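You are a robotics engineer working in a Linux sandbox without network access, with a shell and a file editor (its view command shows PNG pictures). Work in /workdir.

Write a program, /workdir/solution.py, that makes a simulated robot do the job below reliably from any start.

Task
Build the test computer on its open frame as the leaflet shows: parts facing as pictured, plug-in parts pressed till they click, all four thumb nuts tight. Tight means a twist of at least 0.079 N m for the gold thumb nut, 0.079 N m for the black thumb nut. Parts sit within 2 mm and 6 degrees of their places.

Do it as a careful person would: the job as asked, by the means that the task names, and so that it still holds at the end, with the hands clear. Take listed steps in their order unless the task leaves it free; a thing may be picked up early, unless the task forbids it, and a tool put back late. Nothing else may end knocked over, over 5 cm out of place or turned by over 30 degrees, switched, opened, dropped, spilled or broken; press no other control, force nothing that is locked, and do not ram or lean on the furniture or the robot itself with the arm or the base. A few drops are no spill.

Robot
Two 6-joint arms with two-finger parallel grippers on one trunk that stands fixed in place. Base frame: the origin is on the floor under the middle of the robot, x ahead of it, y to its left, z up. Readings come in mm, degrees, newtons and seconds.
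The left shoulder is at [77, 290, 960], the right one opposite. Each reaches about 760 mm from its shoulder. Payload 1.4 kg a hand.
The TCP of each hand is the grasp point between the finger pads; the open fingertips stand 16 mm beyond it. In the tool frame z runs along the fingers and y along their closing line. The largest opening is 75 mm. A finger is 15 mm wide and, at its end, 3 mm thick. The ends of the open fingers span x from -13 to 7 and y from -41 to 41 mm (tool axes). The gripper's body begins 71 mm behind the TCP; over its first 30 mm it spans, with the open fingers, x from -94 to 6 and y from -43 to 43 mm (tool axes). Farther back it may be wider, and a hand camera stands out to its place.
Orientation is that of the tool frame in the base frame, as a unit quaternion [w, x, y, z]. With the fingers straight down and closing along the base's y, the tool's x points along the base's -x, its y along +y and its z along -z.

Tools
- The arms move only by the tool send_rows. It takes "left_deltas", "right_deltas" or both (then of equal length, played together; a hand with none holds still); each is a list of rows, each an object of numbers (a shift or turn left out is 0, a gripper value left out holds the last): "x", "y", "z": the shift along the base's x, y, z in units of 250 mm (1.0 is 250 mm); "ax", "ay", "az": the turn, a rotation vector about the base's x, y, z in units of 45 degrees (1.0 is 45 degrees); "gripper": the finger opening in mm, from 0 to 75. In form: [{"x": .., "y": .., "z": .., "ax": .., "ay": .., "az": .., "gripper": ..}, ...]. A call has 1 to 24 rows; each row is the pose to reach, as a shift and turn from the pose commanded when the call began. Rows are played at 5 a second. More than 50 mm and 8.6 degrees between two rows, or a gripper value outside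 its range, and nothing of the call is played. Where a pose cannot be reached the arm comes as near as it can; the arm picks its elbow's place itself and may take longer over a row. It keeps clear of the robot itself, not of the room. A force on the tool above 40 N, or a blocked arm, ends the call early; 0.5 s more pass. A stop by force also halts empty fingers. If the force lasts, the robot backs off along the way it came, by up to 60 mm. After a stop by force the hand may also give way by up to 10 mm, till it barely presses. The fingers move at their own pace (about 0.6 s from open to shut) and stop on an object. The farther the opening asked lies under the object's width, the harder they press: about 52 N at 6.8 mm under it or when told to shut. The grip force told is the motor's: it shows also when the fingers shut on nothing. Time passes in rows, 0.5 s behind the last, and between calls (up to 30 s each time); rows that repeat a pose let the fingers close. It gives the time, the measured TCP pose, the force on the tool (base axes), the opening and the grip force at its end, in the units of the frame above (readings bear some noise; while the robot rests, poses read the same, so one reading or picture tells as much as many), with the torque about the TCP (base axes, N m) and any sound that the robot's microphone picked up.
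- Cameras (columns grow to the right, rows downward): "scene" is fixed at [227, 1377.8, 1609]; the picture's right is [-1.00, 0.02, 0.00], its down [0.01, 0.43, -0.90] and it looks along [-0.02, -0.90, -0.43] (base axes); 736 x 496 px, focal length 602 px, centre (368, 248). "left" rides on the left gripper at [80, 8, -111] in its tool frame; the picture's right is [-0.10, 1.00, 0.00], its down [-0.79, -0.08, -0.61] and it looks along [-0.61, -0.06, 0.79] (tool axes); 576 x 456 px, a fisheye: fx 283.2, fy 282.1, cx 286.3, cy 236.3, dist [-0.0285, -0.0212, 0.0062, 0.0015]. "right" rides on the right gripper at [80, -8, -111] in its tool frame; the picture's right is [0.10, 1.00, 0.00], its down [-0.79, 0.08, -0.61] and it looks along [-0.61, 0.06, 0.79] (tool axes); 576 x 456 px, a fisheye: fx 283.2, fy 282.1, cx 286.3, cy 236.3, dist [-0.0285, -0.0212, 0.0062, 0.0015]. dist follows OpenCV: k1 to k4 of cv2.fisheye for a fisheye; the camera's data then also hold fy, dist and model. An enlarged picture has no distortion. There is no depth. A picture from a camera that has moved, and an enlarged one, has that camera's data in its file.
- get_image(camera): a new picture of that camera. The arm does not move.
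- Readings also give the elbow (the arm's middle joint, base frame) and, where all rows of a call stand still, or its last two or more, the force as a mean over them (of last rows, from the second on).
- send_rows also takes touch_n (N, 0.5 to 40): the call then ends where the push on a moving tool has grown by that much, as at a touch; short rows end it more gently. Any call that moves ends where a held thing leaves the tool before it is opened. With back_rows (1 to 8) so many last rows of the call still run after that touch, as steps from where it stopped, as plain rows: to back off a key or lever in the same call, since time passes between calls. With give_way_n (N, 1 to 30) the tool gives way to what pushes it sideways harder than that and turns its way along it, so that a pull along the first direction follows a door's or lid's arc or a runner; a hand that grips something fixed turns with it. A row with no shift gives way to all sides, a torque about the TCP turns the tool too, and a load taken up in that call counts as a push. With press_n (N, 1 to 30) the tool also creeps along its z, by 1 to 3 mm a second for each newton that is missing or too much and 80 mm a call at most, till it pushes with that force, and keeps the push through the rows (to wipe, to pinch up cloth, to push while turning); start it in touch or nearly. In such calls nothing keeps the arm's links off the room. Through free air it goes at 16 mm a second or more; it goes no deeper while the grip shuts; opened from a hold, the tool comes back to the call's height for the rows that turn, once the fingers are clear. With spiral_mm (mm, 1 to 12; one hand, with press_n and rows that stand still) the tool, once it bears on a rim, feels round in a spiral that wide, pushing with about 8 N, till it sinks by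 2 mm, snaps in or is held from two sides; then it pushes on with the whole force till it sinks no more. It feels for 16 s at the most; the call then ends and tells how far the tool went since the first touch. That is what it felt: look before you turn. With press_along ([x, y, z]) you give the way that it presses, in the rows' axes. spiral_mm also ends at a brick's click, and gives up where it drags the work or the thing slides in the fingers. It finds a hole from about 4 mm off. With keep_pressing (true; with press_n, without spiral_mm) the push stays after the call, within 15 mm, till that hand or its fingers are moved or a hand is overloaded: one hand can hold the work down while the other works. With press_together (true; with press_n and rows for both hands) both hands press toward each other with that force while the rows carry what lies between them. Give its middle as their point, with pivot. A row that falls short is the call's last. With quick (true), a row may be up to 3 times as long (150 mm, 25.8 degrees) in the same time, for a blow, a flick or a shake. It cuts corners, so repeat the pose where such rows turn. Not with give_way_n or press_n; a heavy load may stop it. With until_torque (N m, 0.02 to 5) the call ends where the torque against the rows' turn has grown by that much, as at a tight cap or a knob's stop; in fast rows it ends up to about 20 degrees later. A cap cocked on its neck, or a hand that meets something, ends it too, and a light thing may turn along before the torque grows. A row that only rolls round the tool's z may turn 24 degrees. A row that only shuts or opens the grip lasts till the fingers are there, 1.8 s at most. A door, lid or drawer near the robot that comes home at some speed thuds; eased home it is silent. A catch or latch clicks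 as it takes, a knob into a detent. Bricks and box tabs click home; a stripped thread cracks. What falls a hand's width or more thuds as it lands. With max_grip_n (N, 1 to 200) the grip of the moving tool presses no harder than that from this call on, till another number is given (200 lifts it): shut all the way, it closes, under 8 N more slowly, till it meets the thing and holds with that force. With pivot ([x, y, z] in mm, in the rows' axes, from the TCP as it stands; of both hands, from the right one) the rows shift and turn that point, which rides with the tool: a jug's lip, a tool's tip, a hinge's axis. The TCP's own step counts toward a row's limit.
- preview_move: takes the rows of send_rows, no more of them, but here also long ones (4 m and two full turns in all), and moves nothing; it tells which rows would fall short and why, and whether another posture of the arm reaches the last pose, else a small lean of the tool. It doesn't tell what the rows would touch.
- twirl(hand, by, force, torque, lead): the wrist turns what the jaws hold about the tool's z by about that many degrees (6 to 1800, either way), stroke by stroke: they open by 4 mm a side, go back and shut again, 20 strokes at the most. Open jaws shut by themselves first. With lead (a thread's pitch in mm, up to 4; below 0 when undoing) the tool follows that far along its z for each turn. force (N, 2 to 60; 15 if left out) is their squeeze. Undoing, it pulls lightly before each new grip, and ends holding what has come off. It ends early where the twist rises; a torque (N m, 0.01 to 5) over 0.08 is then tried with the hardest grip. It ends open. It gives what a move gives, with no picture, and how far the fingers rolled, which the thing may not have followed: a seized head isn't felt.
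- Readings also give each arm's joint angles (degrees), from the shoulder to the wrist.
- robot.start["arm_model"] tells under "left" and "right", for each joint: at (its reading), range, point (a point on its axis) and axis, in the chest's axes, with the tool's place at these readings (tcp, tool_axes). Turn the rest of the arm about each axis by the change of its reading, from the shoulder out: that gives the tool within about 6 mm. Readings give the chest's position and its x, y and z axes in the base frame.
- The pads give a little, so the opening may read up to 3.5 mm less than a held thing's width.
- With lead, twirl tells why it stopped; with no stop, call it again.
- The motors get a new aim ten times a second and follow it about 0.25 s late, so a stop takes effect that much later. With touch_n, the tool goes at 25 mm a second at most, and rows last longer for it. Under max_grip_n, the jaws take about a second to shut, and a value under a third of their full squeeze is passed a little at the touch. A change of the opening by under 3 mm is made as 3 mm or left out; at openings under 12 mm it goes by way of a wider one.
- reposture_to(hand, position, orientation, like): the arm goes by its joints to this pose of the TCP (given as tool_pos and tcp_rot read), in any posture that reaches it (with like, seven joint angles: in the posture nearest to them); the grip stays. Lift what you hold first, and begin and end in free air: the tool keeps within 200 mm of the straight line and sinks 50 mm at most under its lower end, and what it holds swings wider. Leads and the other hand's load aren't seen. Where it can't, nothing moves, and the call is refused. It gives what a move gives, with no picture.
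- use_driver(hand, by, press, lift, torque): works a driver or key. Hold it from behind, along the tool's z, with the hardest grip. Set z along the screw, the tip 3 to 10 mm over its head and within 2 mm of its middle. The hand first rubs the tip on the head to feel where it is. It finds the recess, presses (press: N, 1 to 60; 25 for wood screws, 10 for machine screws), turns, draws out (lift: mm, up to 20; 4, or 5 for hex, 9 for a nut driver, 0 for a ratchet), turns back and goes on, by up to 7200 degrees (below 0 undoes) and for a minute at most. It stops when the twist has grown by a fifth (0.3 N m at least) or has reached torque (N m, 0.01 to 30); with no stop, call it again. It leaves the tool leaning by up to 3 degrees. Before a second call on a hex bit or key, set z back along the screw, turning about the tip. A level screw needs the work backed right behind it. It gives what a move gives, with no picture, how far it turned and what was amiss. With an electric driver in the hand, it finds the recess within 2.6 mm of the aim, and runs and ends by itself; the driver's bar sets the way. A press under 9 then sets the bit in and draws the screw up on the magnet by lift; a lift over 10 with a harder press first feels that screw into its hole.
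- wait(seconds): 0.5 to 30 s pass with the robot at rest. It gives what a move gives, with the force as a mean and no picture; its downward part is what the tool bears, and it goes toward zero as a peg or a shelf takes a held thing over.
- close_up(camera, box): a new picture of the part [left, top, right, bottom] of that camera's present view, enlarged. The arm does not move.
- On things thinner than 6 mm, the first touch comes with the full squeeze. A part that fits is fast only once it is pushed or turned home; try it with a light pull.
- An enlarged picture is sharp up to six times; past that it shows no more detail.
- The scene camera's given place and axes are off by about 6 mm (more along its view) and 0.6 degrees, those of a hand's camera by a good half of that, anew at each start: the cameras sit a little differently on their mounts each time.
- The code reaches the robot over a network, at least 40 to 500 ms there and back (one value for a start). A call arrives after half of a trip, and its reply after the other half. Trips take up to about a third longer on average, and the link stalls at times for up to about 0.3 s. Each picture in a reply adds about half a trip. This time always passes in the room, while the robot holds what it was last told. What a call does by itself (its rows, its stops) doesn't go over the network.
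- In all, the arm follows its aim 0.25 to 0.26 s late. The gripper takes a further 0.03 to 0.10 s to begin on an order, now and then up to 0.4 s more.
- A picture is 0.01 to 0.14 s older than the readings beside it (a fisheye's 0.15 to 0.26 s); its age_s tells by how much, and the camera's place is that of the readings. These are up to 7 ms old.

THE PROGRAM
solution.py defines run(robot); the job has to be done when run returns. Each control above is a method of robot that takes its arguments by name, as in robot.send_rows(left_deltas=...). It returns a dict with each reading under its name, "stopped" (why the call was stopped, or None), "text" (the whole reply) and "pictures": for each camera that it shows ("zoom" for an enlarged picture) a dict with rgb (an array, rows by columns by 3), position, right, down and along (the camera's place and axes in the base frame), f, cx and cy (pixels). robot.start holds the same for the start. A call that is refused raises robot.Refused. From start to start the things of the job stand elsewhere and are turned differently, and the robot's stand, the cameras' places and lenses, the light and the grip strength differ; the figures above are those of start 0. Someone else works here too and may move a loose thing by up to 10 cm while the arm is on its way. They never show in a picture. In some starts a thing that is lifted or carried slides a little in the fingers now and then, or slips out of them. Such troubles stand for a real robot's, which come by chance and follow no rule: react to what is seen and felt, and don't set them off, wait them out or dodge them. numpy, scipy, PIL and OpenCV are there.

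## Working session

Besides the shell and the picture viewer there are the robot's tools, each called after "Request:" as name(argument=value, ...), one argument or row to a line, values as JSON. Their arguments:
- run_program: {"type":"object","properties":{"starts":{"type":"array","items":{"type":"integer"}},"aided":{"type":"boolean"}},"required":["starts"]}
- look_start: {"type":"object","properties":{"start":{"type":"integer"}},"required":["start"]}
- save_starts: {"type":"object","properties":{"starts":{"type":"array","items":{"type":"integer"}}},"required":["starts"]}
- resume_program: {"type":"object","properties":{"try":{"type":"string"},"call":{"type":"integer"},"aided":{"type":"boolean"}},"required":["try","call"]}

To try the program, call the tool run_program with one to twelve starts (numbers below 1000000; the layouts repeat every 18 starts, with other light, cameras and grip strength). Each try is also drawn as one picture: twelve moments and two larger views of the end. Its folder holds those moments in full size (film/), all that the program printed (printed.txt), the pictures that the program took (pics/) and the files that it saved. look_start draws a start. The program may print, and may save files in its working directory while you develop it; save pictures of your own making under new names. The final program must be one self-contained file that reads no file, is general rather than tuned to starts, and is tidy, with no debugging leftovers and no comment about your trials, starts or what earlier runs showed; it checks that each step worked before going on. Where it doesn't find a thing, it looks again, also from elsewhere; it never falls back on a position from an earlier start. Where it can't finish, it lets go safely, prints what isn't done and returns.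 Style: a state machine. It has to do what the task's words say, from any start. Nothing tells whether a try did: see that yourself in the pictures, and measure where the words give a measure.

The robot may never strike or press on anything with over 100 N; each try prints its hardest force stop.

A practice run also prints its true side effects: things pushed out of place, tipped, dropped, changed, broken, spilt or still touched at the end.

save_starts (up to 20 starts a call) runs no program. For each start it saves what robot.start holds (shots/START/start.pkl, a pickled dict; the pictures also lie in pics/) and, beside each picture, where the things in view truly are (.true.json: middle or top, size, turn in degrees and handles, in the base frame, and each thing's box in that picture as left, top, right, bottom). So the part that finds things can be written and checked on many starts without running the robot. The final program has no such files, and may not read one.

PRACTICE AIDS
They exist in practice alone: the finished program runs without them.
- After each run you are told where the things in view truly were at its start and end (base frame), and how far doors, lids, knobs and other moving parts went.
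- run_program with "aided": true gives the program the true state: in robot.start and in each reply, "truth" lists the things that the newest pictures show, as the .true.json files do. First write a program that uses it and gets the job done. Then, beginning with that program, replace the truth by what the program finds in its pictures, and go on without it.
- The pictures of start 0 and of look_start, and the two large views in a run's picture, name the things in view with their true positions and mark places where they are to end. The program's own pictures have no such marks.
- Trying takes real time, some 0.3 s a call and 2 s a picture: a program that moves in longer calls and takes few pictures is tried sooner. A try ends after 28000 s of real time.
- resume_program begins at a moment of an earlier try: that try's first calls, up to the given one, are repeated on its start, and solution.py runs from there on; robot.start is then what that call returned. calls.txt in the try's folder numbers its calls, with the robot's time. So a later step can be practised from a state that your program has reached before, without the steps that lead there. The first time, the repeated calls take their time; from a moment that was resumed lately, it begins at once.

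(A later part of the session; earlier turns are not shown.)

```bash
cd /workdir; sed -n 150,380p runs/051_start34/printed.txt | grep -v " meas .* ok " | cut -c1-190
```

```text
== checkpoint 192 arrange heat sink t=388 real=451
pull (46.858308257131505, 8.195683576575181) left [-50.   0.   0.] [ 78.  -58.   29.1]
== checkpoint 192 draw heat sink t=388 real=452
close_on miss [-0.7  -0.97  0.73]
gripped 8.1 8.5
drawn [-50.   0.   0.] [-62.9   -1.75   1.19] (62.40658118050668, 3.102482663345225) [ 9.  -2.  -5.8] 8.1
== checkpoint 208 arrange heat sink t=423 real=487
choose mainboard pick left 8.12 40.7 [ 0.    0.26 -0.97] [619.22 347.05 761.78]
== checkpoint 208 pick mainboard t=423 real=487
close_on miss [-0.56 -1.5   0.2 ]
gripped 27.0 27.3
choose mainboard deliver left 5.02 40.7 [-0.01 -0.26 -0.97] [475.97  75.85 762.26]
== checkpoint 216 deliver mainboard t=442 real=505
hover [-0.58  0.39] 14.15 14.74 [-0.03  0.22  0.07 -0.17  0.15  0.02]
lower [-0.33  0.8 ] [7.1  8.04] [-1.3 -0.1 -2.2] 
bear 4.0 [-1.07 -1.44] [0.59 4.36] [-2.  -0.8 -1.4] 
lower [-1.35  0.35] [1.01 1.36] [-1.8  0.8 -1.6] 
bear 5.0 [-1.21  0.43] [0.35 1.33] [-0.4 -0.5 -0.1] 
== checkpoint 228 check mainboard t=468 real=543
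inspect [0.18 0.33] -0.72 0.63
choose gold nut pick left 15.94 26.9 [ 0.48 -0.13 -0.87] [410.8  491.25 740.02]
== checkpoint 230 pick gold nut t=470 real=553
close_on miss [ 1.07 -0.11  2.01]
close_on miss [0.58 0.37 0.21]
gripped 12.6 13.5
choose gold nut deliver left 11.62 26.9 [ 0.49  0.12 -0.87] [551.21  -4.49 761.94]
== checkpoint 239 deliver gold nut t=499 real=583
hover [-1.43  0.45] 7.75 7.75 [-0.2  -0.85  1.18 -0.69 -0.26 -0.18]
hover [-1.59  0.11] 11.63 11.63 [-0.07  0.44 -0.65  0.48  0.26  0.12]
hover [-0.72 -0.52] 14.3 14.3 [-0.05  0.61 -0.45  0.25  0.06  0.33]
lower [ 0.67 -1.3 ] [7.66 7.66] [0.8 0.2 0.8] 
bear 4.0 [ 0.38 -0.7 ] [7.25 7.25] [-0.2 -0.3  2.8] 
stir [-1.01  2.61] [3.97 3.97] [-0.1 -0.3  4.9] 
start nut -90 4.06 5.44 [-0.7  0.3 -6.5] 12.3
== checkpoint 254 tighten gold nut t=547 real=655
strokes left -0.77 110
stroke 0.35 0.1 12.6 [0.24 0.85 1.55] 
stroke 0.19 0.07 12.9 [0.15 0.45 1.25] 
stroke 0.04 0.06 12.9 [0.24 0.15 1.14] 
stroke 0.62 0.05 12.6 [ 0.01 -0.24  1.27] 
stroke 0.36 0.15 12.9 [ 0.31 -0.96  1.32] 
stroke 0.42 0.11 12.9 [-0.07  0.05  0.62] 
stroke 0.48 0.09 12.6 [-0.19 -0.46  2.49] 
stroke 0.41 0.17 12.6 [ 0.31 -0.44  1.43] 
stroke 0.16 0.11 12.9 [0.24 0.54 1.62] 
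stroke 0.12 -0.07 12.6 [ 0.23 -0.36  1.76] 
stroke 0.22 0.09 12.6 [0.13 0.36 0.83] 
stroke 0.51 0.06 12.9 [0.23 0.34 2.56] 
stroke 0.16 0.05 12.6 [0.13 0.25 1.05] 
stroke 0.51 0.11 12.6 [0.13 0.15 1.03] 
stroke 0.2 0.12 12.9 [-0.27 -0.06  0.65] 
stroke 0.39 0.11 12.9 [0.14 0.24 0.82] 
stroke 0.45 0.12 12.6 [ 0.21 -0.76  1.85] 
stroke 0.37 0.15 12.6 [0.14 0.14 1.5 ] 
stroke 1.04 0.09 12.6 [0.13 0.45 1.16] 
stroke 0.74 0.09 12.0 [-0.62  1.53  2.65] 
   #299 send_rows [] stopped in row 11 (left hand): the held thing left the tool; the commanded pose is now the measured one []
Trouble in 'tighten': the left arm was stopped: stopped in row 11 (left hand): the held thing left the tool; the commanded pose is now the measured one
== checkpoint 300 recover gold nut t=676 real=850
== checkpoint 301 tighten gold nut t=679 real=853
strokes left -0.77 110
   #308 send_rows [] stopped in row 8 (left hand): the held thing left the tool; the commanded pose is now the measured one []
Trouble in 'tighten': the left arm was stopped: stopped in row 8 (left hand): the held thing left the tool; the commanded pose is now the measured one
== checkpoint 309 recover gold nut t=694 real=869
== checkpoint 310 tighten gold nut t=697 real=872
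strokes left -0.77 110
stroke 1.11 0.1 12.0 [0.07 0.42 3.28] 
   #319 send_rows [] stopped in row 11 (left hand): the held thing left the tool; the commanded pose is now the measured one []
Trouble in 'tighten': the left arm was stopped: stopped in row 11 (left hand): the held thing left the tool; the commanded pose is now the measured one
== checkpoint 320 recover gold nut t=719 real=896
== checkpoint 321 tighten gold nut t=722 real=899
strokes left -0.77 110
   #328 send_rows [] stopped in row 8 (left hand): the held thing left the tool; the commanded pose is now the measured one []
Trouble in 'tighten': the left arm was stopped: stopped in row 8 (left hand): the held thing left the tool; the commanded pose is now the measured one
== checkpoint 329 recover gold nut t=738 real=914
== checkpoint 330 tighten gold nut t=741 real=917
strokes left -0.77 110
   #337 send_rows [] stopped in row 8 (left hand): the held thing left the tool; the commanded pose is now the measured one []
Trouble in 'tighten': the left arm was stopped: stopped in row 8 (left hand): the held thing left the tool; the commanded pose is now the measured one
== checkpoint 338 recover gold nut t=757 real=932
!!!! GIVING UP gold nut
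choose gold nut pick left 6.92 26.9 [ 0.25  0.03 -0.97] [406.17 406.01 740.03]
== checkpoint 339 pick gold nut t=760 real=935
close_on miss [1.12 0.57 1.13]
close_on miss [2.   0.04 0.62]
close_on miss [-0.15 -0.26  0.6 ]
gripped 12.9 13.5
choose gold nut deliver left 4.51 26.9 [ 0.22  0.13 -0.97] [556.45 150.86 762.38]
== checkpoint 349 deliver gold nut t=784 real=955
hover [ 0.01 -0.01] 10.93 10.93 [-0.02  0.17 -0.26  0.23  0.01 -0.04]
lower [-0.33 -0.15] [8.29 8.29] [-0.5 -0.2  1. ] 
bear 4.0 [-1.38 -0.23] [5.89 5.89] [-2.   0.2  1.5] 
stir [-1.51  0.03] [5.35 5.35] [-1.3  0.6  1.6] 
start nut -120 4.48 4.88 [-2.6  1.6 -8. ] 12.9
== checkpoint 362 tighten gold nut t=819 real=1015
strokes left -0.94 160
stroke 0.39 0.09 12.6 [ 0.76 -1.42  2.98] 
stroke 0.43 -0.01 12.6 [ 0.67 -0.52  2.39] 
stroke 0.48 -0.04 12.9 [ 0.88 -0.62  2.05] 
stroke 0.41 0.01 12.6 [ 0.99 -0.03  2.65] 
stroke 0.18 0.01 12.6 [ 0.67 -0.93  2.12] 
stroke 0.51 0.05 12.9 [ 0.88 -0.03  2.17] 
stroke 0.29 0.02 12.9 [ 0.98 -0.44  2.17] 
stroke 0.27 -0.04 12.6 [ 0.67 -0.22  2.22] 
stroke 0.38 -0.02 12.6 [ 0.87 -0.42  2.81] 
stroke 0.27 0.02 12.6 [ 0.79 -0.46  2.34] 
stroke 0.44 0.03 12.3 [ 0.57 -0.13  2.86] 
stroke 0.05 0.01 12.3 [ 0.88 -0.22  2.37] 
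stroke 1.3 0.16 12.3 [ 0.67 -0.49  3.22] 
stroke 1.65 0.16 12.6 [ 0.51  3.59 -0.  ] 
== checkpoint 395 check gold nut t=923 real=1183
inspect [ 0.23 -0.06] 0.25 0.25
choose processor pick left 5.29 53.4 [-0. -0. -1.] [473.24 407.77 756.02]
== checkpoint 397 pick processor t=924 real=1187
close_on miss [-1.58 -0.07 -1.61]
close_on miss [-0.22  0.14 -0.48]
gripped 38.7 40.0
choose processor deliver left 2.07 49.4 [-0. -0. -1.] [460.4   88.47 766.24]
== checkpoint 407 deliver processor t=948 real=1207
hover [0.73 1.79] 5.32 5.61 [-0.12  0.28 -0.4   0.45  0.17 -0.4 ]
hover [-0.6   0.07] 6.0 6.08 [ 0.01  0.    0.29 -0.25 -0.07 -0.01]
lower [-0.63  0.59] [1.66 1.89] [ 0.9 -0.6  3.7] 
lower [-0.84  0.08] [1.66 1.89] [-0.5 -0.6  1.9] 
bear 5.0 [-0.15  1.02] [1.31 1.56] [-1.  -0.5  3.7] 
== checkpoint 419 check processor t=975 real=1244
inspect [0.18 0.67] 1.09 2.14
Trouble in 'check': the processor does not sit right
== checkpoint 421 recover processor t=976 real=1246
choose processor pick left 6.24 49.4 [-0.   -0.02 -1.  ] [459.98  88.01 767.86]
== checkpoint 422 pick processor t=980 real=1249
close_on miss [ 0.27 -2.27  2.26]
close_on miss [-0.36  0.91 -0.83]
close_on miss [ 0.14  0.5  -0.69]
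gripped 35.7 40.0
Trouble in 'pick': the fingers shut to 52 mm on the processor
== checkpoint 432 recover processor t=998 real=1266
== checkpoint 434 review processor t=1002 real=1269
choose processor pick left 9.23 49.4 [-0.   -0.04 -1.  ] [459.96  88.04 767.69]
== checkpoint 438 pick processor t=1006 real=1274
close_on miss [-0.5   0.11  0.39]
gripped 38.7 40.0
choose processor deliver left 2.07 49.4 [-0.    0.01 -1.  ] [460.2   88.62 766.23]
== checkpoint 446 deliver processor t=1022 real=1291
hover [1.16 0.93] 4.73 4.82 [-0.11  0.22 -0.35  0.26  0.07 -0.34]
hover [-0.04  0.41] 4.65 4.89 [ 0.07  0.06 -0.07  0.11  0.29  0.03]
lower [-1.41  0.64] [1.42 1.79] [ 1.  -0.1  2.2] 
bear 4.0 [-0.94  1.47] [1.14 1.64] [ 0.9 -0.1  3.8] 
stir [-0.47  1.72] [0.87 1.07] [ 0.  -1.4  4.3] 
witness [ 21.31  55.42  47.69  72.25  64.06 -79.2 ]
in touch [-0.35  2.92] [1.05 1.9 ]
hover [0.46 1.33] 4.71 4.8 [-0.06  0.18 -0.07  0.05  0.12 -0.04]
hover [0.5  0.11] 3.25 3.41 [-0.05 -0.27  0.13 -0.04 -0.05 -0.15]
lower [ 0.35 -0.22] [0.68 0.95] [-0.3  1.2  0.8] 
lower [-0.38 -0.94] [-1.29 -1.17] [ 0.5 -1.  -0.6] 
bear 5.0 [ 0.24 -0.  ] [-1.59 -1.52] [ 0.2 -0.3  3.7] 
   #467 send_rows [] None ['left hand out of reach, approached as far as the arm can: row 5 (row 5: the arm would meet the other arm; short by 10.0 mm and 0.0 degrees)']
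Trouble in 'deliver': the left arm was stopped: out of reach
== checkpoint 468 recover processor t=1066 real=1362
   #470 send_rows [] None ['left hand out of reach, approached as far as the arm can: row 4 (row 4: the arm would meet the other arm; short by 7.0 mm and 0.0 degrees)']
   #472 send_rows [] None ['left hand out of reach, approached as far as the arm can: row 4 (row 4: the arm would meet the other arm; short by 9.0 mm and 0.0 degrees)']
choose processor pick left 9.25 49.4 [-0.  0. -1.] [460.04  88.65 766.28]
== checkpoint 475 pick processor t=1079 real=1374
close_on miss [-1.09 -1.05 -1.83]
close_on miss [ 0.1   0.52 -0.02]
gripped 38.7 40.0
choose processor deliver left 2.07 49.4 [-0.  0. -1.] [460.03  88.68 766.27]
== checkpoint 485 deliver processor t=1101 real=1394
```

```bash
cd /workdir; for d in runs/04[4-9]* runs/05*; do [ -f $d/printed.txt ] || continue; awk -v d=$d '/checkpoint.*deliver processor/{p=1; print "## " d} p&&/checkpoint.*(pick|coax|search|shove|drag) /{p=0} p&&!/ meas /&&!/checkpoint|^choose|^hover/{print "   " substr($0,1,110)}' $d/printed.txt; done | head -120
```

```text
## runs/045_start22
   lower [ 1.77 -1.45] [1.95 2.49] [-0.1 -0.9  2.6] 
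   bear 4.0 [ 0.98 -2.15] [1.6  2.04] [-1.6  1.6  1.3] 
   stir [-0.13 -0.1 ] [-0.01  0.22] [0.  0.1 2.9] 
   lower [ 1.19 -0.16] [0.85 1.14] [ 1.4 -0.6  0.8] 
   bear 5 [-0.22 -0.65] [0.36 0.71] [ 0.7 -0.8  3.2] 
   inspect [-0.02  0.29] -0.52 -0.07
## runs/045_start33
   Trouble in 'deliver': the computer is not where it was
## runs/045_start33
   Trouble in 'deliver': the computer is not where it was
   !!!! GIVING UP processor
## runs/045_start33
## runs/047_start18
   lower [ 0.28 -1.13] [1.59 1.83] [0.3 0.9 2.2] 
   lower [ 0.24 -0.3 ] [1.33 1.46] [0.9 0.8 3.6] 
   bear 5.0 [-1.37  1.35] [-0.09  0.14] [-1.2  0.   3.2] 
   inspect [-0.21 -0.18] -0.44 -0.13
## runs/047_start24
   lower [-0.24  0.24] [1.63 1.72] [-2.2  0.8  2.2] 
   lower [ 0.45 -0.75] [2.34 2.39] [0.  0.2 1.2] 
   bear 5.0 [ 0.31 -1.47] [1.9  1.97] [0.4 0.2 3.7] 
   inspect [ 1.33 -0.08] -0.36 0.31
## runs/049_start23
      #325 send_rows [] stopped in row 5 (left hand): the held thing left the tool; the commanded pose is now the
   Trouble in 'deliver': the left arm was stopped: stopped in row 5 (left hand): the held thing left the tool; th
## runs/049_start24
   lower [-0.21  0.42] [0.49 0.64] [-1.8  1.  -0.2] 
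   lower [0.06 0.21] [0.49 0.63] [-0.5 -0.4  2.3] 
   bear 5.0 [-0.83 -0.98] [-0.04  0.27] [-2.4 -0.3  3.6] 
   inspect [0.38 0.28] -0.79 -0.33
## runs/050_start25
   lower [-0.47 -0.87] [1.66 1.8 ] [-1.1  0.5  2.8] 
   lower [-0.63 -0.56] [1.66 1.8 ] [-0.7  0.9  3. ] 
   bear 5.0 [-0.35  0.79] [1.19 1.49] [0.9 0.  5. ] 
   inspect [ 0.28 -0.42] -0.83 -0.62
## runs/050_start28
   Trouble in 'deliver': DROP processor at [437. 324. 811.]
## runs/050_start28
   Trouble in 'deliver': DROP processor at [414. 292. 809.]
## runs/050_start28
   RECOVERED processor
   Trouble in 'deliver': next
## runs/051_start27
   lower [ 0.68 -0.69] [1.13 1.27] [0.1 0.8 2.6] 
   lower [ 0.2  -0.34] [-0.07  0.08] [-1.3  0.5  0. ] 
   bear 5.0 [ 0.82 -1.28] [-0.76 -0.63] [0.4 0.  3.4] 
   inspect [-0.1  -0.33] -1.0 -0.77
## runs/051_start34
   lower [-0.63  0.59] [1.66 1.89] [ 0.9 -0.6  3.7] 
   lower [-0.84  0.08] [1.66 1.89] [-0.5 -0.6  1.9] 
   bear 5.0 [-0.15  1.02] [1.31 1.56] [-1.  -0.5  3.7] 
   inspect [0.18 0.67] 1.09 2.14
   Trouble in 'check': the processor does not sit right
## runs/051_start34
   lower [-1.41  0.64] [1.42 1.79] [ 1.  -0.1  2.2] 
   bear 4.0 [-0.94  1.47] [1.14 1.64] [ 0.9 -0.1  3.8] 
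   stir [-0.47  1.72] [0.87 1.07] [ 0.  -1.4  4.3] 
   witness [ 21.31  55.42  47.69  72.25  64.06 -79.2 ]
   in touch [-0.35  2.92] [1.05 1.9 ]
   lower [ 0.35 -0.22] [0.68 0.95] [-0.3  1.2  0.8] 
   lower [-0.38 -0.94] [-1.29 -1.17] [ 0.5 -1.  -0.6] 
   bear 5.0 [ 0.24 -0.  ] [-1.59 -1.52] [ 0.2 -0.3  3.7] 
      #467 send_rows [] None ['left hand out of reach, approached as far as the arm can: row 5 (row 5: the arm wo
   Trouble in 'deliver': the left arm was stopped: out of reach
      #470 send_rows [] None ['left hand out of reach, approached as far as the arm can: row 4 (row 4: the arm wo
      #472 send_rows [] None ['left hand out of reach, approached as far as the arm can: row 4 (row 4: the arm wo
## runs/051_start34
   lower [ 0.04 -0.29] [-0.66 -0.36] [-0.4 -0.1  2. ] 
   lower [-0.18 -0.47] [-0.86 -0.56] [-0.4  0.1  2.6] 
   bear 5.0 [ 0.18 -0.48] [-0.86 -0.79] [ 1.1 -0.1  5.5] 
   inspect [ 0.28 -0.12] -0.36 -0.34
```

```bash
cd /workdir; sed -n 1,60p src/d_models.py; sed -n '/^def processor_model/,/^def heat/p' src/d_models.py;  sed -n '/^def fan_model/,/^def /p' src/d_models.py; sed -n '/^def hand_body/,$p' src/d_models.py; sed -n '/^def variances/,/^def /p;/^def lever/,/^def /p' src/a_geom.py
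```

```text
# -------------------------------------------------------------------- models
# A part's axes are those of the finished computer: x away from the viewer of the leaflet, y to the left, z up.

FINGER = (74, 77, 76)
TIP = 16.0
FINGER_LEVELS = ((TIP, -5.9, 0.1, 2.8), (-11.3, -29.7, 0.9, 7.6), (-52.0, -65.4, 3.5, 24.5))


def hand_body():
    """Gripper body, wrist and camera in the tool frame."""
    return [box((-94, 7), (-43, 43), (-101, -62), None, sharp=False),
            rod(-44, 0, 60, (-200, -86), None, sides=8, sharp=False),
            box((-20, 75), (-12, 12), (-150, -125), None, sharp=False),
            box((-18, 18), (-20, 20), (-25, -1), None, pose((80, 0, -111), ry(-37)), sharp=False)]


@functools.lru_cache(maxsize=64)
def hand_shape(opening):
    solids = hand_body()
    for side in (1, -1):
        rings = [oblong((back, 6.6), (side * (opening / 2 + inner), side * (opening / 2 + outer)), z)
                 for z, back, inner, outer in FINGER_LEVELS]
        solids += [Solid(rings[0], rings[1], FINGER), Solid(rings[1], rings[2], FINGER),
                   box((-94, 7), sorted((side * (opening / 2 + 3), side * (opening / 2 + 25))), (-66, -52), None,
                       sharp=False)]
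    return Shape(solids)


GREEN, SILVER, WHITE, BLACK = (50, 88, 62), (166, 170, 168), (172, 172, 158), (34, 35, 35)
BLUE, RED, GREY, PITCH = (52, 92, 150), (142, 54, 49), (58, 60, 60), (18, 18, 18)
BRASS, COPPER, SNOW, TRAY = (140, 118, 58), (176, 111, 68), (212, 215, 205), (139, 140, 128)
GOLD, CONTACTS, SCARLET = (150, 125, 55), (148, 130, 66), (165, 60, 54)
BEVEL = (1.2, 1.2)
CPU_AT, STUD_SPREAD, HOLE_SPREAD = (16.0, -12.0), 42.0, 78.0


def threaded_stud(x, y, zs, colour, width, start):
    """A hexagonal spacer with a pointed thread on it. zs: foot, shoulder and tip."""
    return [rod(x, y, width, zs[:2], colour, sides=6, start=start),
            rod(x, y, 4.1, (zs[1], zs[2] - 1.4), SILVER, sides=10),
            rod(x, y, (4.1, 2.0), (zs[2] - 1.4, zs[2]), SILVER, sides=10)]


def board_model():
    """Origin: the middle of the top face."""
    x, y = CPU_AT
    solids = [box((-85, 85), (-85, 85), (-1.6, 0), GREEN), box((61.5, 85.4), (-59.7, 44.2), (0, 28.2), SILVER),
              box(span(x, 41), span(y, 41), (0, 2.9), WHITE), box(span(x, 32.8), span(y, 32.8), (0, 3), (105, 94, 62)),
              prism([(x - 20.6, y + 20.6), (x - 13.4, y + 20.6), (x - 20.6, y + 13.4)], (0, 5.1), (150, 58, 50)),
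              *well(-13, 53, (26.5, 26.5), (0, 4.8), 3, BLACK, BEVEL), box(span(-13, 25), span(53, 25), (0, 1), GREY),
              *well(16, 76, (91.8, 8.3), (0, 10.3), 3, BLUE, BEVEL), box(span(16, 90), span(76, 6), (0, 1), BLUE),
              *well(-4, -76, (56.8, 14.8), (0, 10.9), 3.1, WHITE, BEVEL), box(span(-4, 55), span(-76, 12), (0, 1), WHITE)]
    solids += [box(span(53.1, 7.3), span(-44 + 11 * k, 7.3), (0, 4.2), GREY) for k in range(7)]
    solids += [rod(36 + 9 * k, 55, 6.4, (0, 7.9), SILVER, sides=10) for k in range(3)]
    for slot in (-44, -63):
        solids += well(slot, 0, (8.3, 139.7), (0, 6.9), 3, BLACK, BEVEL)
        solids.append(box(span(slot, 6), span(0, 138), (0, 1), PITCH))
    for side in (1, -1):
def processor_model():
    def cut(half, corner):
        return [(half, half), (corner - half, half), (-half, half - corner), (-half, -half), (half, -half)]

    stripe = [(-16.6, 5.7), (-5.7, 16.6), (-9.4, 16.6), (-16.6, 9.4)]
    return Shape([prism(cut(20, 7), (0, 1.6), GREEN), prism(cut(18.5, 7.3), (1.6, 4.7), SILVER),
                  prism(stripe, (4.7, 4.75), SCARLET)])


def contact_frame_model():
    solids = well(0, 0, (54, 54), (0, 7), 8, RED, BEVEL)
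    for side in (1, -1):
        solids += [box((-9, 9), span(side * 38.5, 25), (0, 7), RED),
                   rod(0, side * STUD_SPREAD, 4.7, (-0.03, 7.03), (50, 22, 20))]
    return Shape(solids)


PLATE_TOP, BOARD_ON_FRAME = 10.6, (0.0, 20.0, 22.2)
STUDS = [(x, BOARD_ON_FRAME[1] + y) for x in (-HOLE_SPREAD, HOLE_SPREAD) for y in (-HOLE_SPREAD, HOLE_SPREAD)]


def frame_model():
    """Origin: on the bench under the middle of the plate."""
    arc = np.radians(np.linspace(0, 90, 4))
    arc = 8 * np.c_[np.cos(arc), np.sin(arc)]
    outline = np.vstack([arc @ rz(90 * k)[:2, :2].T + np.multiply(corner, (92, 112))
                         for k, corner in enumerate(((1, 1), (-1, 1), (-1, -1), (1, -1)))])
    z = PLATE_TOP
    solids = [prism(outline, (4.6, z), (60, 61, 61)), box((-88, 88), (-108, 108), (0, 4.6), None, sharp=False),
              *well(35, -101, (76.8, 13.9), (z, z + 22), 3, (170, 94, 44), BEVEL),
              box(span(35, 75), span(-101, 12), (z, z + 1), (80, 46, 28)),
              *well(-62, -99, (22.7, 22.7), (z, z + 5.2), 3, WHITE, BEVEL)]
    for x, y in STUDS:
        solids += threaded_stud(x, y, (z, z + 10, z + 19.3), BRASS, 9.8, 30)
    return Shape(solids)


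def nut_model(colour):
    return Shape([rod(0, 0, 13.55, (0, 13.55), colour), rod(0, 0, (13.55, 10.1), (13.55, 14.85), colour),
                  rod(0, 0, 4.5, (-0.02, 1), PITCH, sides=10)])


def heat_sink_model():
def fan_model():
    """Origin: the fan's middle. The grille with the bright hub faces -x."""
    solids = [box((-12.5, 12.5), (-40, 40), (-40, 40), (46, 48, 48))]
    for side, hub in ((-1, SILVER), (1, (46, 48, 48))):
        face = pose((12.5 * side, 0, 0), ry(90 * side))
        solids += [rod(0, 0, 75, (0, 0.02), None, face, sharp=False), rod(0, 0, 27.6, (0, 0.5), hub, face, sharp=side < 0)]
        solids += [rod(i * 35.4, j * 35.4, 6, (0, 0.05), SILVER, face, sides=10) for i in (1, -1) for j in (1, -1)]
    return Shape(solids)


def board_tray_model():
def hand_body():
    """Gripper body, wrist and camera in the tool frame."""
    return [box((-94, 7), (-43, 43), (-101, -62), None, sharp=False),
            rod(-44, 0, 60, (-200, -86), None, sides=8, sharp=False),
            box((-20, 75), (-12, 12), (-150, -125), None, sharp=False),
            box((-18, 18), (-20, 20), (-25, -1), None, pose((80, 0, -111), ry(-37)), sharp=False)]


@functools.lru_cache(maxsize=64)
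def hand_shape(opening):
    solids = hand_body()
    for side in (1, -1):
        rings = [oblong((back, 6.6), (side * (opening / 2 + inner), side * (opening / 2 + outer)), z)
                 for z, back, inner, outer in FINGER_LEVELS]
        solids += [Solid(rings[0], rings[1], FINGER), Solid(rings[1], rings[2], FINGER),
                   box((-94, 7), sorted((side * (opening / 2 + 3), side * (opening / 2 + 25))), (-66, -52), None,
                       sharp=False)]
    return Shape(solids)


GREEN, SILVER, WHITE, BLACK = (50, 88, 62), (166, 170, 168), (172, 172, 158), (34, 35, 35)
BLUE, RED, GREY, PITCH = (52, 92, 150), (142, 54, 49), (58, 60, 60), (18, 18, 18)
BRASS, COPPER, SNOW, TRAY = (140, 118, 58), (176, 111, 68), (212, 215, 205), (139, 140, 128)
GOLD, CONTACTS, SCARLET = (150, 125, 55), (148, 130, 66), (165, 60, 54)
BEVEL = (1.2, 1.2)
CPU_AT, STUD_SPREAD, HOLE_SPREAD = (16.0, -12.0), 42.0, 78.0


def threaded_stud(x, y, zs, colour, width, start):
    """A hexagonal spacer with a pointed thread on it. zs: foot, shoulder and tip."""
    return [rod(x, y, width, zs[:2], colour, sides=6, start=start),
            rod(x, y, 4.1, (zs[1], zs[2] - 1.4), SILVER, sides=10),
            rod(x, y, (4.1, 2.0), (zs[2] - 1.4, zs[2]), SILVER, sides=10)]


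def board_model():
    """Origin: the middle of the top face."""
    x, y = CPU_AT
    solids = [box((-85, 85), (-85, 85), (-1.6, 0), GREEN), box((61.5, 85.4), (-59.7, 44.2), (0, 28.2), SILVER),
              box(span(x, 41), span(y, 41), (0, 2.9), WHITE), box(span(x, 32.8), span(y, 32.8), (0, 3), (105, 94, 62)),
              prism([(x - 20.6, y + 20.6), (x - 13.4, y + 20.6), (x - 20.6, y + 13.4)], (0, 5.1), (150, 58, 50)),
              *well(-13, 53, (26.5, 26.5), (0, 4.8), 3, BLACK, BEVEL), box(span(-13, 25), span(53, 25), (0, 1), GREY),
              *well(16, 76, (91.8, 8.3), (0, 10.3), 3, BLUE, BEVEL), box(span(16, 90), span(76, 6), (0, 1), BLUE),
              *well(-4, -76, (56.8, 14.8), (0, 10.9), 3.1, WHITE, BEVEL), box(span(-4, 55), span(-76, 12), (0, 1), WHITE)]
    solids += [box(span(53.1, 7.3), span(-44 + 11 * k, 7.3), (0, 4.2), GREY) for k in range(7)]
    solids += [rod(36 + 9 * k, 55, 6.4, (0, 7.9), SILVER, sides=10) for k in range(3)]
    for slot in (-44, -63):
        solids += well(slot, 0, (8.3, 139.7), (0, 6.9), 3, BLACK, BEVEL)
        solids.append(box(span(slot, 6), span(0, 138), (0, 1), PITCH))
    for side in (1, -1):
        solids += threaded_stud(x, y + side * STUD_SPREAD, (0, 5.9, 19.6), (110, 112, 110), 8.6, 0)
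        solids.append(wall(span(x, 46.8), span(y + side * 21.9, 3), (0, 5.5), WHITE, (0, -side), BEVEL))
        for end in (1, -1):
            solids += [wall(span(x + end * 21.9, 3), span(y + side * 17.2, 12.4), (0, 5.5), WHITE, (-end, 0), BEVEL),
                       rod(end * HOLE_SPREAD, side * HOLE_SPREAD, 9.5, (0, 0.05), SILVER),
                       rod(end * HOLE_SPREAD, side * HOLE_SPREAD, 4.6, (0, 0.08), (85, 88, 85))]
    return Shape(solids)


def processor_model():
    def cut(half, corner):
        return [(half, half), (corner - half, half), (-half, half - corner), (-half, -half), (half, -half)]

    stripe = [(-16.6, 5.7), (-5.7, 16.6), (-9.4, 16.6), (-16.6, 9.4)]
    return Shape([prism(cut(20, 7), (0, 1.6), GREEN), prism(cut(18.5, 7.3), (1.6, 4.7), SILVER),
                  prism(stripe, (4.7, 4.75), SCARLET)])


def contact_frame_model():
    solids = well(0, 0, (54, 54), (0, 7), 8, RED, BEVEL)
    for side in (1, -1):
        solids += [box((-9, 9), span(side * 38.5, 25), (0, 7), RED),
                   rod(0, side * STUD_SPREAD, 4.7, (-0.03, 7.03), (50, 22, 20))]
    return Shape(solids)


PLATE_TOP, BOARD_ON_FRAME = 10.6, (0.0, 20.0, 22.2)
STUDS = [(x, BOARD_ON_FRAME[1] + y) for x in (-HOLE_SPREAD, HOLE_SPREAD) for y in (-HOLE_SPREAD, HOLE_SPREAD)]


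def frame_model():
    """Origin: on the bench under the middle of the plate."""
    arc = np.radians(np.linspace(0, 90, 4))
    arc = 8 * np.c_[np.cos(arc), np.sin(arc)]
    outline = np.vstack([arc @ rz(90 * k)[:2, :2].T + np.multiply(corner, (92, 112))
                         for k, corner in enumerate(((1, 1), (-1, 1), (-1, -1), (1, -1)))])
    z = PLATE_TOP
    solids = [prism(outline, (4.6, z), (60, 61, 61)), box((-88, 88), (-108, 108), (0, 4.6), None, sharp=False),
              *well(35, -101, (76.8, 13.9), (z, z + 22), 3, (170, 94, 44), BEVEL),
              box(span(35, 75), span(-101, 12), (z, z + 1), (80, 46, 28)),
              *well(-62, -99, (22.7, 22.7), (z, z + 5.2), 3, WHITE, BEVEL)]
    for x, y in STUDS:
        solids += threaded_stud(x, y, (z, z + 10, z + 19.3), BRASS, 9.8, 30)
    return Shape(solids)


def nut_model(colour):
    return Shape([rod(0, 0, 13.55, (0, 13.55), colour), rod(0, 0, (13.55, 10.1), (13.55, 14.85), colour),
                  rod(0, 0, 4.5, (-0.02, 1), PITCH, sides=10)])


def heat_sink_model():
    pins = [box(span(4.5 * i, 2.1), span(4.5 * j, 2.1), (4.8, 17.9), (42, 70, 115))
            for i in range(-2, 3) for j in range(-2, 3)]
    shadow = box((-9.6, 9.6), (-9.6, 9.6), (4.6, 4.85), (26, 44, 76), sharp=False)
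    return Shape([box((-10, 10), (-10, 10), (0, 4.8), (42, 70, 118)), shadow, *pins])


def button_model():
    foot, body = (-7.2, 7.2), (-8, 8)
    return Shape([Solid(oblong(foot, foot, 0), oblong(body, body, 0.8), BLACK), box(body, body, (0.8, 17.1), BLACK),
                  rod(0, 0, 12.5, (17.1, 21.1), (46, 108, 60))])


def memory_model():
    section = [(-3.4, 7), (3.4, 7), (3.4, 31.7), (2.3, 32.8), (-2.3, 32.8), (-3.4, 31.7)]
    return Shape([Solid(*(level(section, y)[:, [0, 2, 1]] for y in (-66.3, 66.3)), (94, 72, 140)),
                  box((-0.8, 0.8), (-66.5, 66.5), (0, 7), CONTACTS), box((-3.6, 3.6), (34.2, 64.5), (27.8, 32.9), SNOW),
                  box((-3.5, 0), (10.1, 51.4), (12.2, 26.6), SNOW)])


def power_model():
    cans = [rod(-17.9 - 8.2 * k, 1.6, 7.3, (4.6, 22.4), SILVER, pose(axes=ry(90)), sides=10) for k in range(3)]
    choke = [(-21, 11.2), (1, 11.2), (2.4, 12.6), (2.4, 35), (1, 36.4), (-21, 36.4), (-22.4, 35), (-22.4, 12.6)]
    return Shape([box((-25, 25), (-4, 4), (0, 11), WHITE), box((-24, 24), (-4.05, -2.3), (11, 38), (175, 148, 50)),
                  Solid(*(level(choke, y)[:, [0, 2, 1]] for y in (-2.3, 4.2)), GREY), *cans])


def drive_model():
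    return Shape([box((-35, 35), (-3.5, 3.5), (0, 8), BLACK), box((-35, 35), (-3.5, 3.5), (8, 100), (70, 126, 130)),
                  box((-35.3, -20.1), (-3.8, 3.8), (94.3, 100.1), SNOW),
                  box((-28.2, 28.2), (-3.55, 0), (31.5, 79.6), SNOW),
                  box((-28.2, 28.2), (-3.55, 0), (79.6, 92), (225, 125, 45))])


def card_model():
    return Shape([box((-72, 70.2), (-0.8, 0.8), (9.3, 68), (128, 60, 62)), box((-42.5, 42.5), (-0.8, 0.8), (0, 9.3), CONTACTS),
                  box((-66, 43.5), (0.8, 15.9), (16.2, 66), BLACK), box((70.2, 71.2), (-1.8, 17), (9.6, 77.4), SILVER),
                  box((57, 70.2), (0.8, 12.1), (24, 52.6), (42, 74, 125))])


CRADLE_AT = (-34.0, 0.0, 28.0)


def cooler_model():
    x = CRADLE_AT[0]
    solids = [box((-18.5, 18.5), (-18.5, 18.5), (0, 13), COPPER),
              box((-17.9, 17.9), (-39.9, 39.9), (35.5, 103.8), (140, 142, 143)),
              box((-17.9, 17.9), (-39.9, 39.9), (103.8, 105.8), GREY),
              *well(x, 0, (31.8, 86.6), (26, 46), 3, BLACK, BEVEL), box(span(x, 31.8), (-43.3, 43.3), (26, 28), BLACK)]
    for side in (1, -1):
        solids += [rod(11 * k, side * 26, 6.6, (105.8, 107.9), COPPER, sides=8, start=22.5) for k in (-1, 0, 1)]
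        solids += [box((-14.3, 14.3), sorted(side * np.array(ys)), zs, None, sharp=False)
                   for ys, zs in (((8.5, 19), (13, 20)), ((12, 27), (20, 27)), ((19, 29.5), (27, 35.5)))]
    return Shape(solids)


def fan_model():
    """Origin: the fan's middle. The grille with the bright hub faces -x."""
    solids = [box((-12.5, 12.5), (-40, 40), (-40, 40), (46, 48, 48))]
    for side, hub in ((-1, SILVER), (1, (46, 48, 48))):
        face = pose((12.5 * side, 0, 0), ry(90 * side))
        solids += [rod(0, 0, 75, (0, 0.02), None, face, sharp=False), rod(0, 0, 27.6, (0, 0.5), hub, face, sharp=side < 0)]
        solids += [rod(i * 35.4, j * 35.4, 6, (0, 0.05), SILVER, face, sides=10) for i in (1, -1) for j in (1, -1)]
    return Shape(solids)


def board_tray_model():
    """Origin: on the bench under the middle of the mainboard."""
    return Shape([box((-192.9, 73), (-104, 104), (0, 4), TRAY), *(box((-60, 60), span(side * 50, 18), (4, 19.9), TRAY) for side in (1, -1)),
                  box(span(-150, 22), span(60, 22), (4, 16), TRAY),
                  *(box(span(-150, 24), span(-35 + side * 28.3, 15.5), (4, 16), TRAY) for side in (1, -1))])


HOLDERS = {"near memory": (-115.2, 30, 8.3, 140, 12), "far memory": (-72.3, 30, 8.3, 140, 12),
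           "power": (-93.2, -87.2, 57.3, 15, 13.2), "drive": (32, -33, 77, 14.3, 24.4),
           "card": (52, -97.3, 92, 8.3, 12.3), "fan": (-11.2, 60, 32, 87, 15.8), "cooler": (102, 60, 44, 44, 14.7)}


def rack_model():
    """The tray with the upright holders. Origin: on the bench under its middle."""
    solids = [box((-141, 141), (-119.7, 119.7), (0, 4), TRAY)]
    for x, y, length, width, height in HOLDERS.values():
        solids += well(x, y, (length, width), (4, height), 3, TRAY, BEVEL)
    return Shape(solids)


MAT, BENCH_TOP = (110, 138, 152), 740.0
BENCH_X, BENCH_Y, RACK_AT = (-240.0, 560.0), (-780.0, 175.0), (-51.9, -535.0, 0.0)


def mat_model():
    """The mat, the leaflet's stand and a keep-out block over other people's things."""
    leaflet = pose((284, -221, 0), rz(-5))
    return Shape([Solid(oblong((-122, 95), (-205, 205), 0), oblong((60, 95), (-205, 205), 270), None, leaflet, sharp=False),
                  box(BENCH_X, (-1600, BENCH_Y[1]), (-30, 0), MAT, sharp=False),
                  box(BENCH_X, (-1600, BENCH_Y[0]), (0, 7), None, sharp=False),
                  box(BENCH_X, (-1600, BENCH_Y[0] - 100), (0, 90), None, sharp=False)])


def trays():
    return [(board_tray_model(), pose()), (rack_model(), pose(RACK_AT))]
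def lever(frame, point):
    """Turns a twist in a frame's own axes about its origin into one in the outer axes about a point."""
    axes = frame[:3, :3]
    result = np.kron(np.eye(2), axes)
    result[:3, 3:] = np.radians(np.cross(axes.T, point - frame[:3, 3])).T
    return result


def variances(spread, axes=None):
def variances(spread, axes=None):
    """Covariance of a twist from its spread along the given axes."""
    basis = np.kron(np.eye(2), np.eye(3) if axes is None else axes)
    return basis @ np.diag(np.square(spread, dtype=float)) @ basis.T


def spaced(points, order, distance, count):
```

```bash
cd /workdir; cat src/b_kin.py; grep -h "^gripped" runs/04[5-9]*/printed.txt runs/05*/printed.txt | awk '{k=$3; d=$2-$3; if(!(k in n)){mn[k]=d;mx[k]=d}; n[k]++; if(d<mn[k])mn[k]=d; if(d>mx[k])mx[k]=d; v[k]=v[k]" "d} END{for(k in n) print k, n[k], v[k]}' | sort -n | cut -c1-250; grep -l "meet the other" runs/*/printed.txt; sed -n 1000,1040p runs/051_start27/printed.txt | grep -v " meas .* ok " | cut -c1-220
```

```text
# ---------------------------------------------------------------- kinematics

JOINT_LOW = np.array([-100.0, -88.0, 2.0, -88.0, 12.0, -118.0])
JOINT_HIGH = np.array([100.0, 118.0, 165.0, 88.0, 168.0, 118.0])
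UPPER_ARM = 264.0
FOREARM = np.array([245.0, 0.0, 60.0])
WRIST_LINK = 74.0
WRIST_TO_TCP = np.array([44.0, 0.0, 166.3])
FLANGE = np.array([[0.0, 0.0, 1.0], [0.0, 1.0, 0.0], [-1.0, 0.0, 0.0]])


class Chain:
    """Forward and inverse kinematics of one arm."""

    def __init__(self, side):
        self.mirror = 1.0 if side == "left" else -1.0
        self.base = np.array([60.0, 300.0 * self.mirror, 960.0])

    def links(self, q):
        """Points and axes of the six joints, and the tool's pose."""
        m = self.mirror
        swing = rz(-m * q[0])
        shoulder = self.base + swing[:, 0] * 20.0
        elbow = shoulder + swing @ ry(q[1])[:, 2] * UPPER_ARM
        knuckle = elbow + swing @ ry(q[1] + q[2] - 90) @ FOREARM
        link = swing @ ry(q[1] + q[2] + q[3] - 90)
        wrist = knuckle + link[:, 0] * WRIST_LINK
        axes = link @ rz(m * (q[4] - 90)) @ rx(-m * q[5]) @ FLANGE
        points = np.array([self.base, shoulder, elbow, knuckle, wrist, wrist])
        side = swing[:, 1]
        hinges = np.array([-m * UP, side, side, side, m * link[:, 2], -m * axes[:, 2]])
        return points, hinges, pose(wrist + axes @ WRIST_TO_TCP, axes)

    def tool(self, q):
        return self.links(q)[2]

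    def jacobian(self, q):
        """Shift (mm) and turn (degrees) of the tool for one degree at each joint."""
        points, hinges, tool = self.links(q)
        return np.vstack([np.radians(np.cross(hinges, tool[:3, 3] - points)).T, hinges.T])

    def joints(self, tools):
        """Joint angles for one or many tool poses, with the elbow up. Too far a pose gives an overstretched elbow."""
        m = self.mirror
        axes = tools[..., :3, :3]
        wrist = tools[..., :3, 3] - axes @ WRIST_TO_TCP - self.base
        azimuth = np.arctan2(wrist[..., 1], wrist[..., 0])
        cos, sin = np.cos(azimuth)[..., None], np.sin(azimuth)[..., None]
        rows = axes @ FLANGE.T
        forward, side = cos * rows[..., 0, :] + sin * rows[..., 1, :], cos * rows[..., 1, :] - sin * rows[..., 0, :]
        pitch = np.arctan2(-rows[..., 2, 0], forward[..., 0])
        bend = np.arcsin(np.clip(side[..., 0], -1, 1))
        roll = np.arctan2(-side[..., 2], side[..., 1])
        ahead = np.hypot(wrist[..., 0], wrist[..., 1]) - 20.0 - WRIST_LINK * np.cos(pitch)
        above = wrist[..., 2] + WRIST_LINK * np.sin(pitch)
        reach, fore = np.hypot(ahead, above), math.hypot(FOREARM[0], FOREARM[2])
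        inner = np.arccos(np.clip((UPPER_ARM ** 2 + reach ** 2 - fore ** 2) / (2 * UPPER_ARM * reach), -1, 1))
        crook = np.arccos(np.clip((reach ** 2 - UPPER_ARM ** 2 - fore ** 2) / (2 * UPPER_ARM * fore), -1, 1))
        second = np.arctan2(ahead, above) - inner
        third = crook + math.atan2(FOREARM[2], FOREARM[0]) - np.maximum(reach / (UPPER_ARM + fore) - 1, 0)
        fourth = wrap(pitch + np.pi / 2 - second - third, 2 * np.pi)
        return np.degrees(np.stack([-m * azimuth, second, third, fourth, np.pi / 2 + m * bend, -m * roll], -1))

    def motors(self, tools, q):
        """The middles of the housings that stand out round the wrist, for one or many tool poses and their joint angles."""
        azimuth, pitch = np.radians(-self.mirror * q[..., 0]), np.radians(q[..., 1:4].sum(-1) - 90)
        level = np.stack([np.cos(azimuth), np.sin(azimuth), 0 * azimuth], -1)
        cos, sin = np.cos(pitch)[..., None], np.sin(pitch)[..., None]
        along, outward = cos * level - sin * UP, sin * level + cos * UP
        wrist = tools[..., :3, 3] - tools[..., :3, :3] @ WRIST_TO_TCP
        return np.stack([wrist + 52.0 * outward, wrist + 88.0 * outward, wrist - WRIST_LINK * along], -2)


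def leeway(q):
    """Degrees left before a joint ends or the elbow is stretched; negative where out of reach."""
    return np.minimum(np.minimum(q - JOINT_LOW, JOINT_HIGH - q).min(-1), (q[..., 2] - 19.0) / 2)
3.0 2  -0.8 -0.6
4.7 1  -1
7.0 34  -1 -1 -0.8 -1 -1 -1 -1 -1 -0.8 -0.8 -0.8 -1.1 -1.1 -0.7 -1 -0.8 -0.9 -0.9 -0.9 -0.9 -0.9 -7 -0.9 -0.9 -0.9 -0.5 -0.9 -0.9 -1 -0.7 -1 -0.7 -1 -1
8.1 14  0.2 -0.1 -0.1 0 0.5 0 0 0.1 0.1 -0.1 -0.1 0 0 0.3
8.5 23  -0.4 -0.5 -0.5 -0.5 -0.3 -0.4 -0.4 -0.4 -0.4 -0.4 -0.4 -0.4 -0.2 -0.3 -0.3 -0.5 -0.5 -0.5 -0.5 -0.5 -0.4 -0.4 -0.4
13.5 51  -1 -0.8 -0.8 -0.7 -0.9 -0.7 -0.7 -0.7 -0.7 -0.6 -0.5 -0.5 -0.5 -0.8 -0.5 -0.5 -0.8 -0.9 -0.6 -1.3 -0.6 -0.9 -0.8 -0.8 -0.8 -1 -0.8 -1 -0.8 -0.6 -0.6 -0.9 -0.9 -0.6 -0.9 -0.6 -0.6 -0.6 -0.6 -0.9 -1 -0.6 -0.6 -0.6 -0.6 -0.6 -0.6 -0.9 -0.6 -0.9
16.0 14  -0.9 -0.8 -0.8 -0.9 -0.9 -1 -1 -1 -1 -16 -1.2 -0.8 -1 -1
16.7 19  -0.3 -0.4 -0.3 -0.3 -0.3 -0.3 -0.4 0 -0.4 -0.4 -0.4 -0.4 1.3 -0.4 -0.4 -0.4 -0.4 -0.2 -0.2
18.0 5  -0.7 -0.6 -1 -0.7 -0.7
20.0 19  -0.8 -0.8 -0.9 -0.8 -1.1 -20 -1.1 -1 -0.8 -1 -1 -1 -1 -1 -1 -1.1 -1.1 -0.8 -1.1
25.0 11  -0.8 -0.6 -0.6 -0.9 -0.6 -0.9 -0.9 -0.5 -0.9 -0.7 -1
27.3 10  -0.5 -0.4 -0.3 -0.3 -0.3 -0.5 -0.4 -0.4 -0.7 -0.3
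32.8 2  -0.8 -0.8
35.8 11  -0.2 -0.2 0 -0.3 -0.2 -0.2 -0.3 -0.1 -0.1 -0.1 -0.1
37.0 6  -0.3 -0.4 -0.3 -0.3 -0.3 -0.5
40.0 16  -1.3 -1.2 -1.2 -1.1 -1.1 -1.1 -1.3 -1.2 -1.2 -1.2 -1.2 -1.2 -1.3 -4.3 -1.3 -1.3
49.8 1  -0.2
50.0 3  -0.9 -50 -0.7
54.0 8  -1 -0.8 -0.8 -0.7 -1 -1 -1.2 -0.9
68.0 3  -0.3 -1.7 -0.7
70.3 1  -1.1
runs/050_start28/printed.txt
runs/051_start27/printed.txt
runs/051_start34/printed.txt
stir [-1.92 -2.73] [7.24 8.08] [ 1.2 -1.2 -0.3] 
witness None
in touch [-2.15 -1.11] [7.32 7.83]
hover [ 1.01 -0.59] 23.91 24.67 [ 0.01 -0.12  0.28 -0.27 -0.12 -0.05]
hover [0.52 0.19] 23.37 23.58 [-0.04  0.25 -0.49  0.48 -0.01  0.04]
lower [-0.27 -0.82] [17.61 17.83] [0.6 0.2 0.3] 
lower [ 0.13 -0.66] [1.88 2.1 ] [ 0.8 -0.3  2.5] 
   #1216 send_rows [] None ['left hand out of reach, approached as far as the arm can: row 5 (row 5: the arm would meet the other arm; short by 5.0 mm and 1.0 degrees)']
Trouble in 'deliver': the left arm was stopped: out of reach
== checkpoint 1217 recover drive t=2934 real=4116
choose drive deliver left 1.27 20.4 [-0.01 -0.01 -1.  ] [396.07  33.42 752.22]
== checkpoint 1220 deliver drive t=2941 real=4130
witness [ 18.57  21.16  99.38  49.55  66.07 -70.47]
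hover [ 0.74 -0.88] 21.36 21.86 [ 0.02 -0.28 -0.03  0.11 -0.05  0.04]
hover [-1.28 -0.21] 22.85 23.23 [-0.05 -0.04 -0.15  0.02 -0.26  0.01]
hover [ 0.34 -0.45] 24.07 24.16 [-0.06 -0.14  0.31 -0.24 -0.03 -0.18]
lower [ 0.19 -0.86] [17.29 17.61] [ 0.7 -1.1  0.4] 
lower [ 0.24 -0.39] [2.2  2.22] [0.6 0.3 1.3] 
   #1233 send_rows [] None ['left hand out of reach, approached as far as the arm can: row 4 (row 4: the arm would meet the other arm; short by 3.0 mm and 1.0 degrees)']
Trouble in 'deliver': the left arm was stopped: out of reach
== checkpoint 1234 recover drive t=2973 real=4184
choose drive hand_over right 18.82 23.0 [ 0.42  0.61 -0.67] [393.45 -55.49 918.37]
== checkpoint 1237 hand_over drive t=2980 real=4208
```

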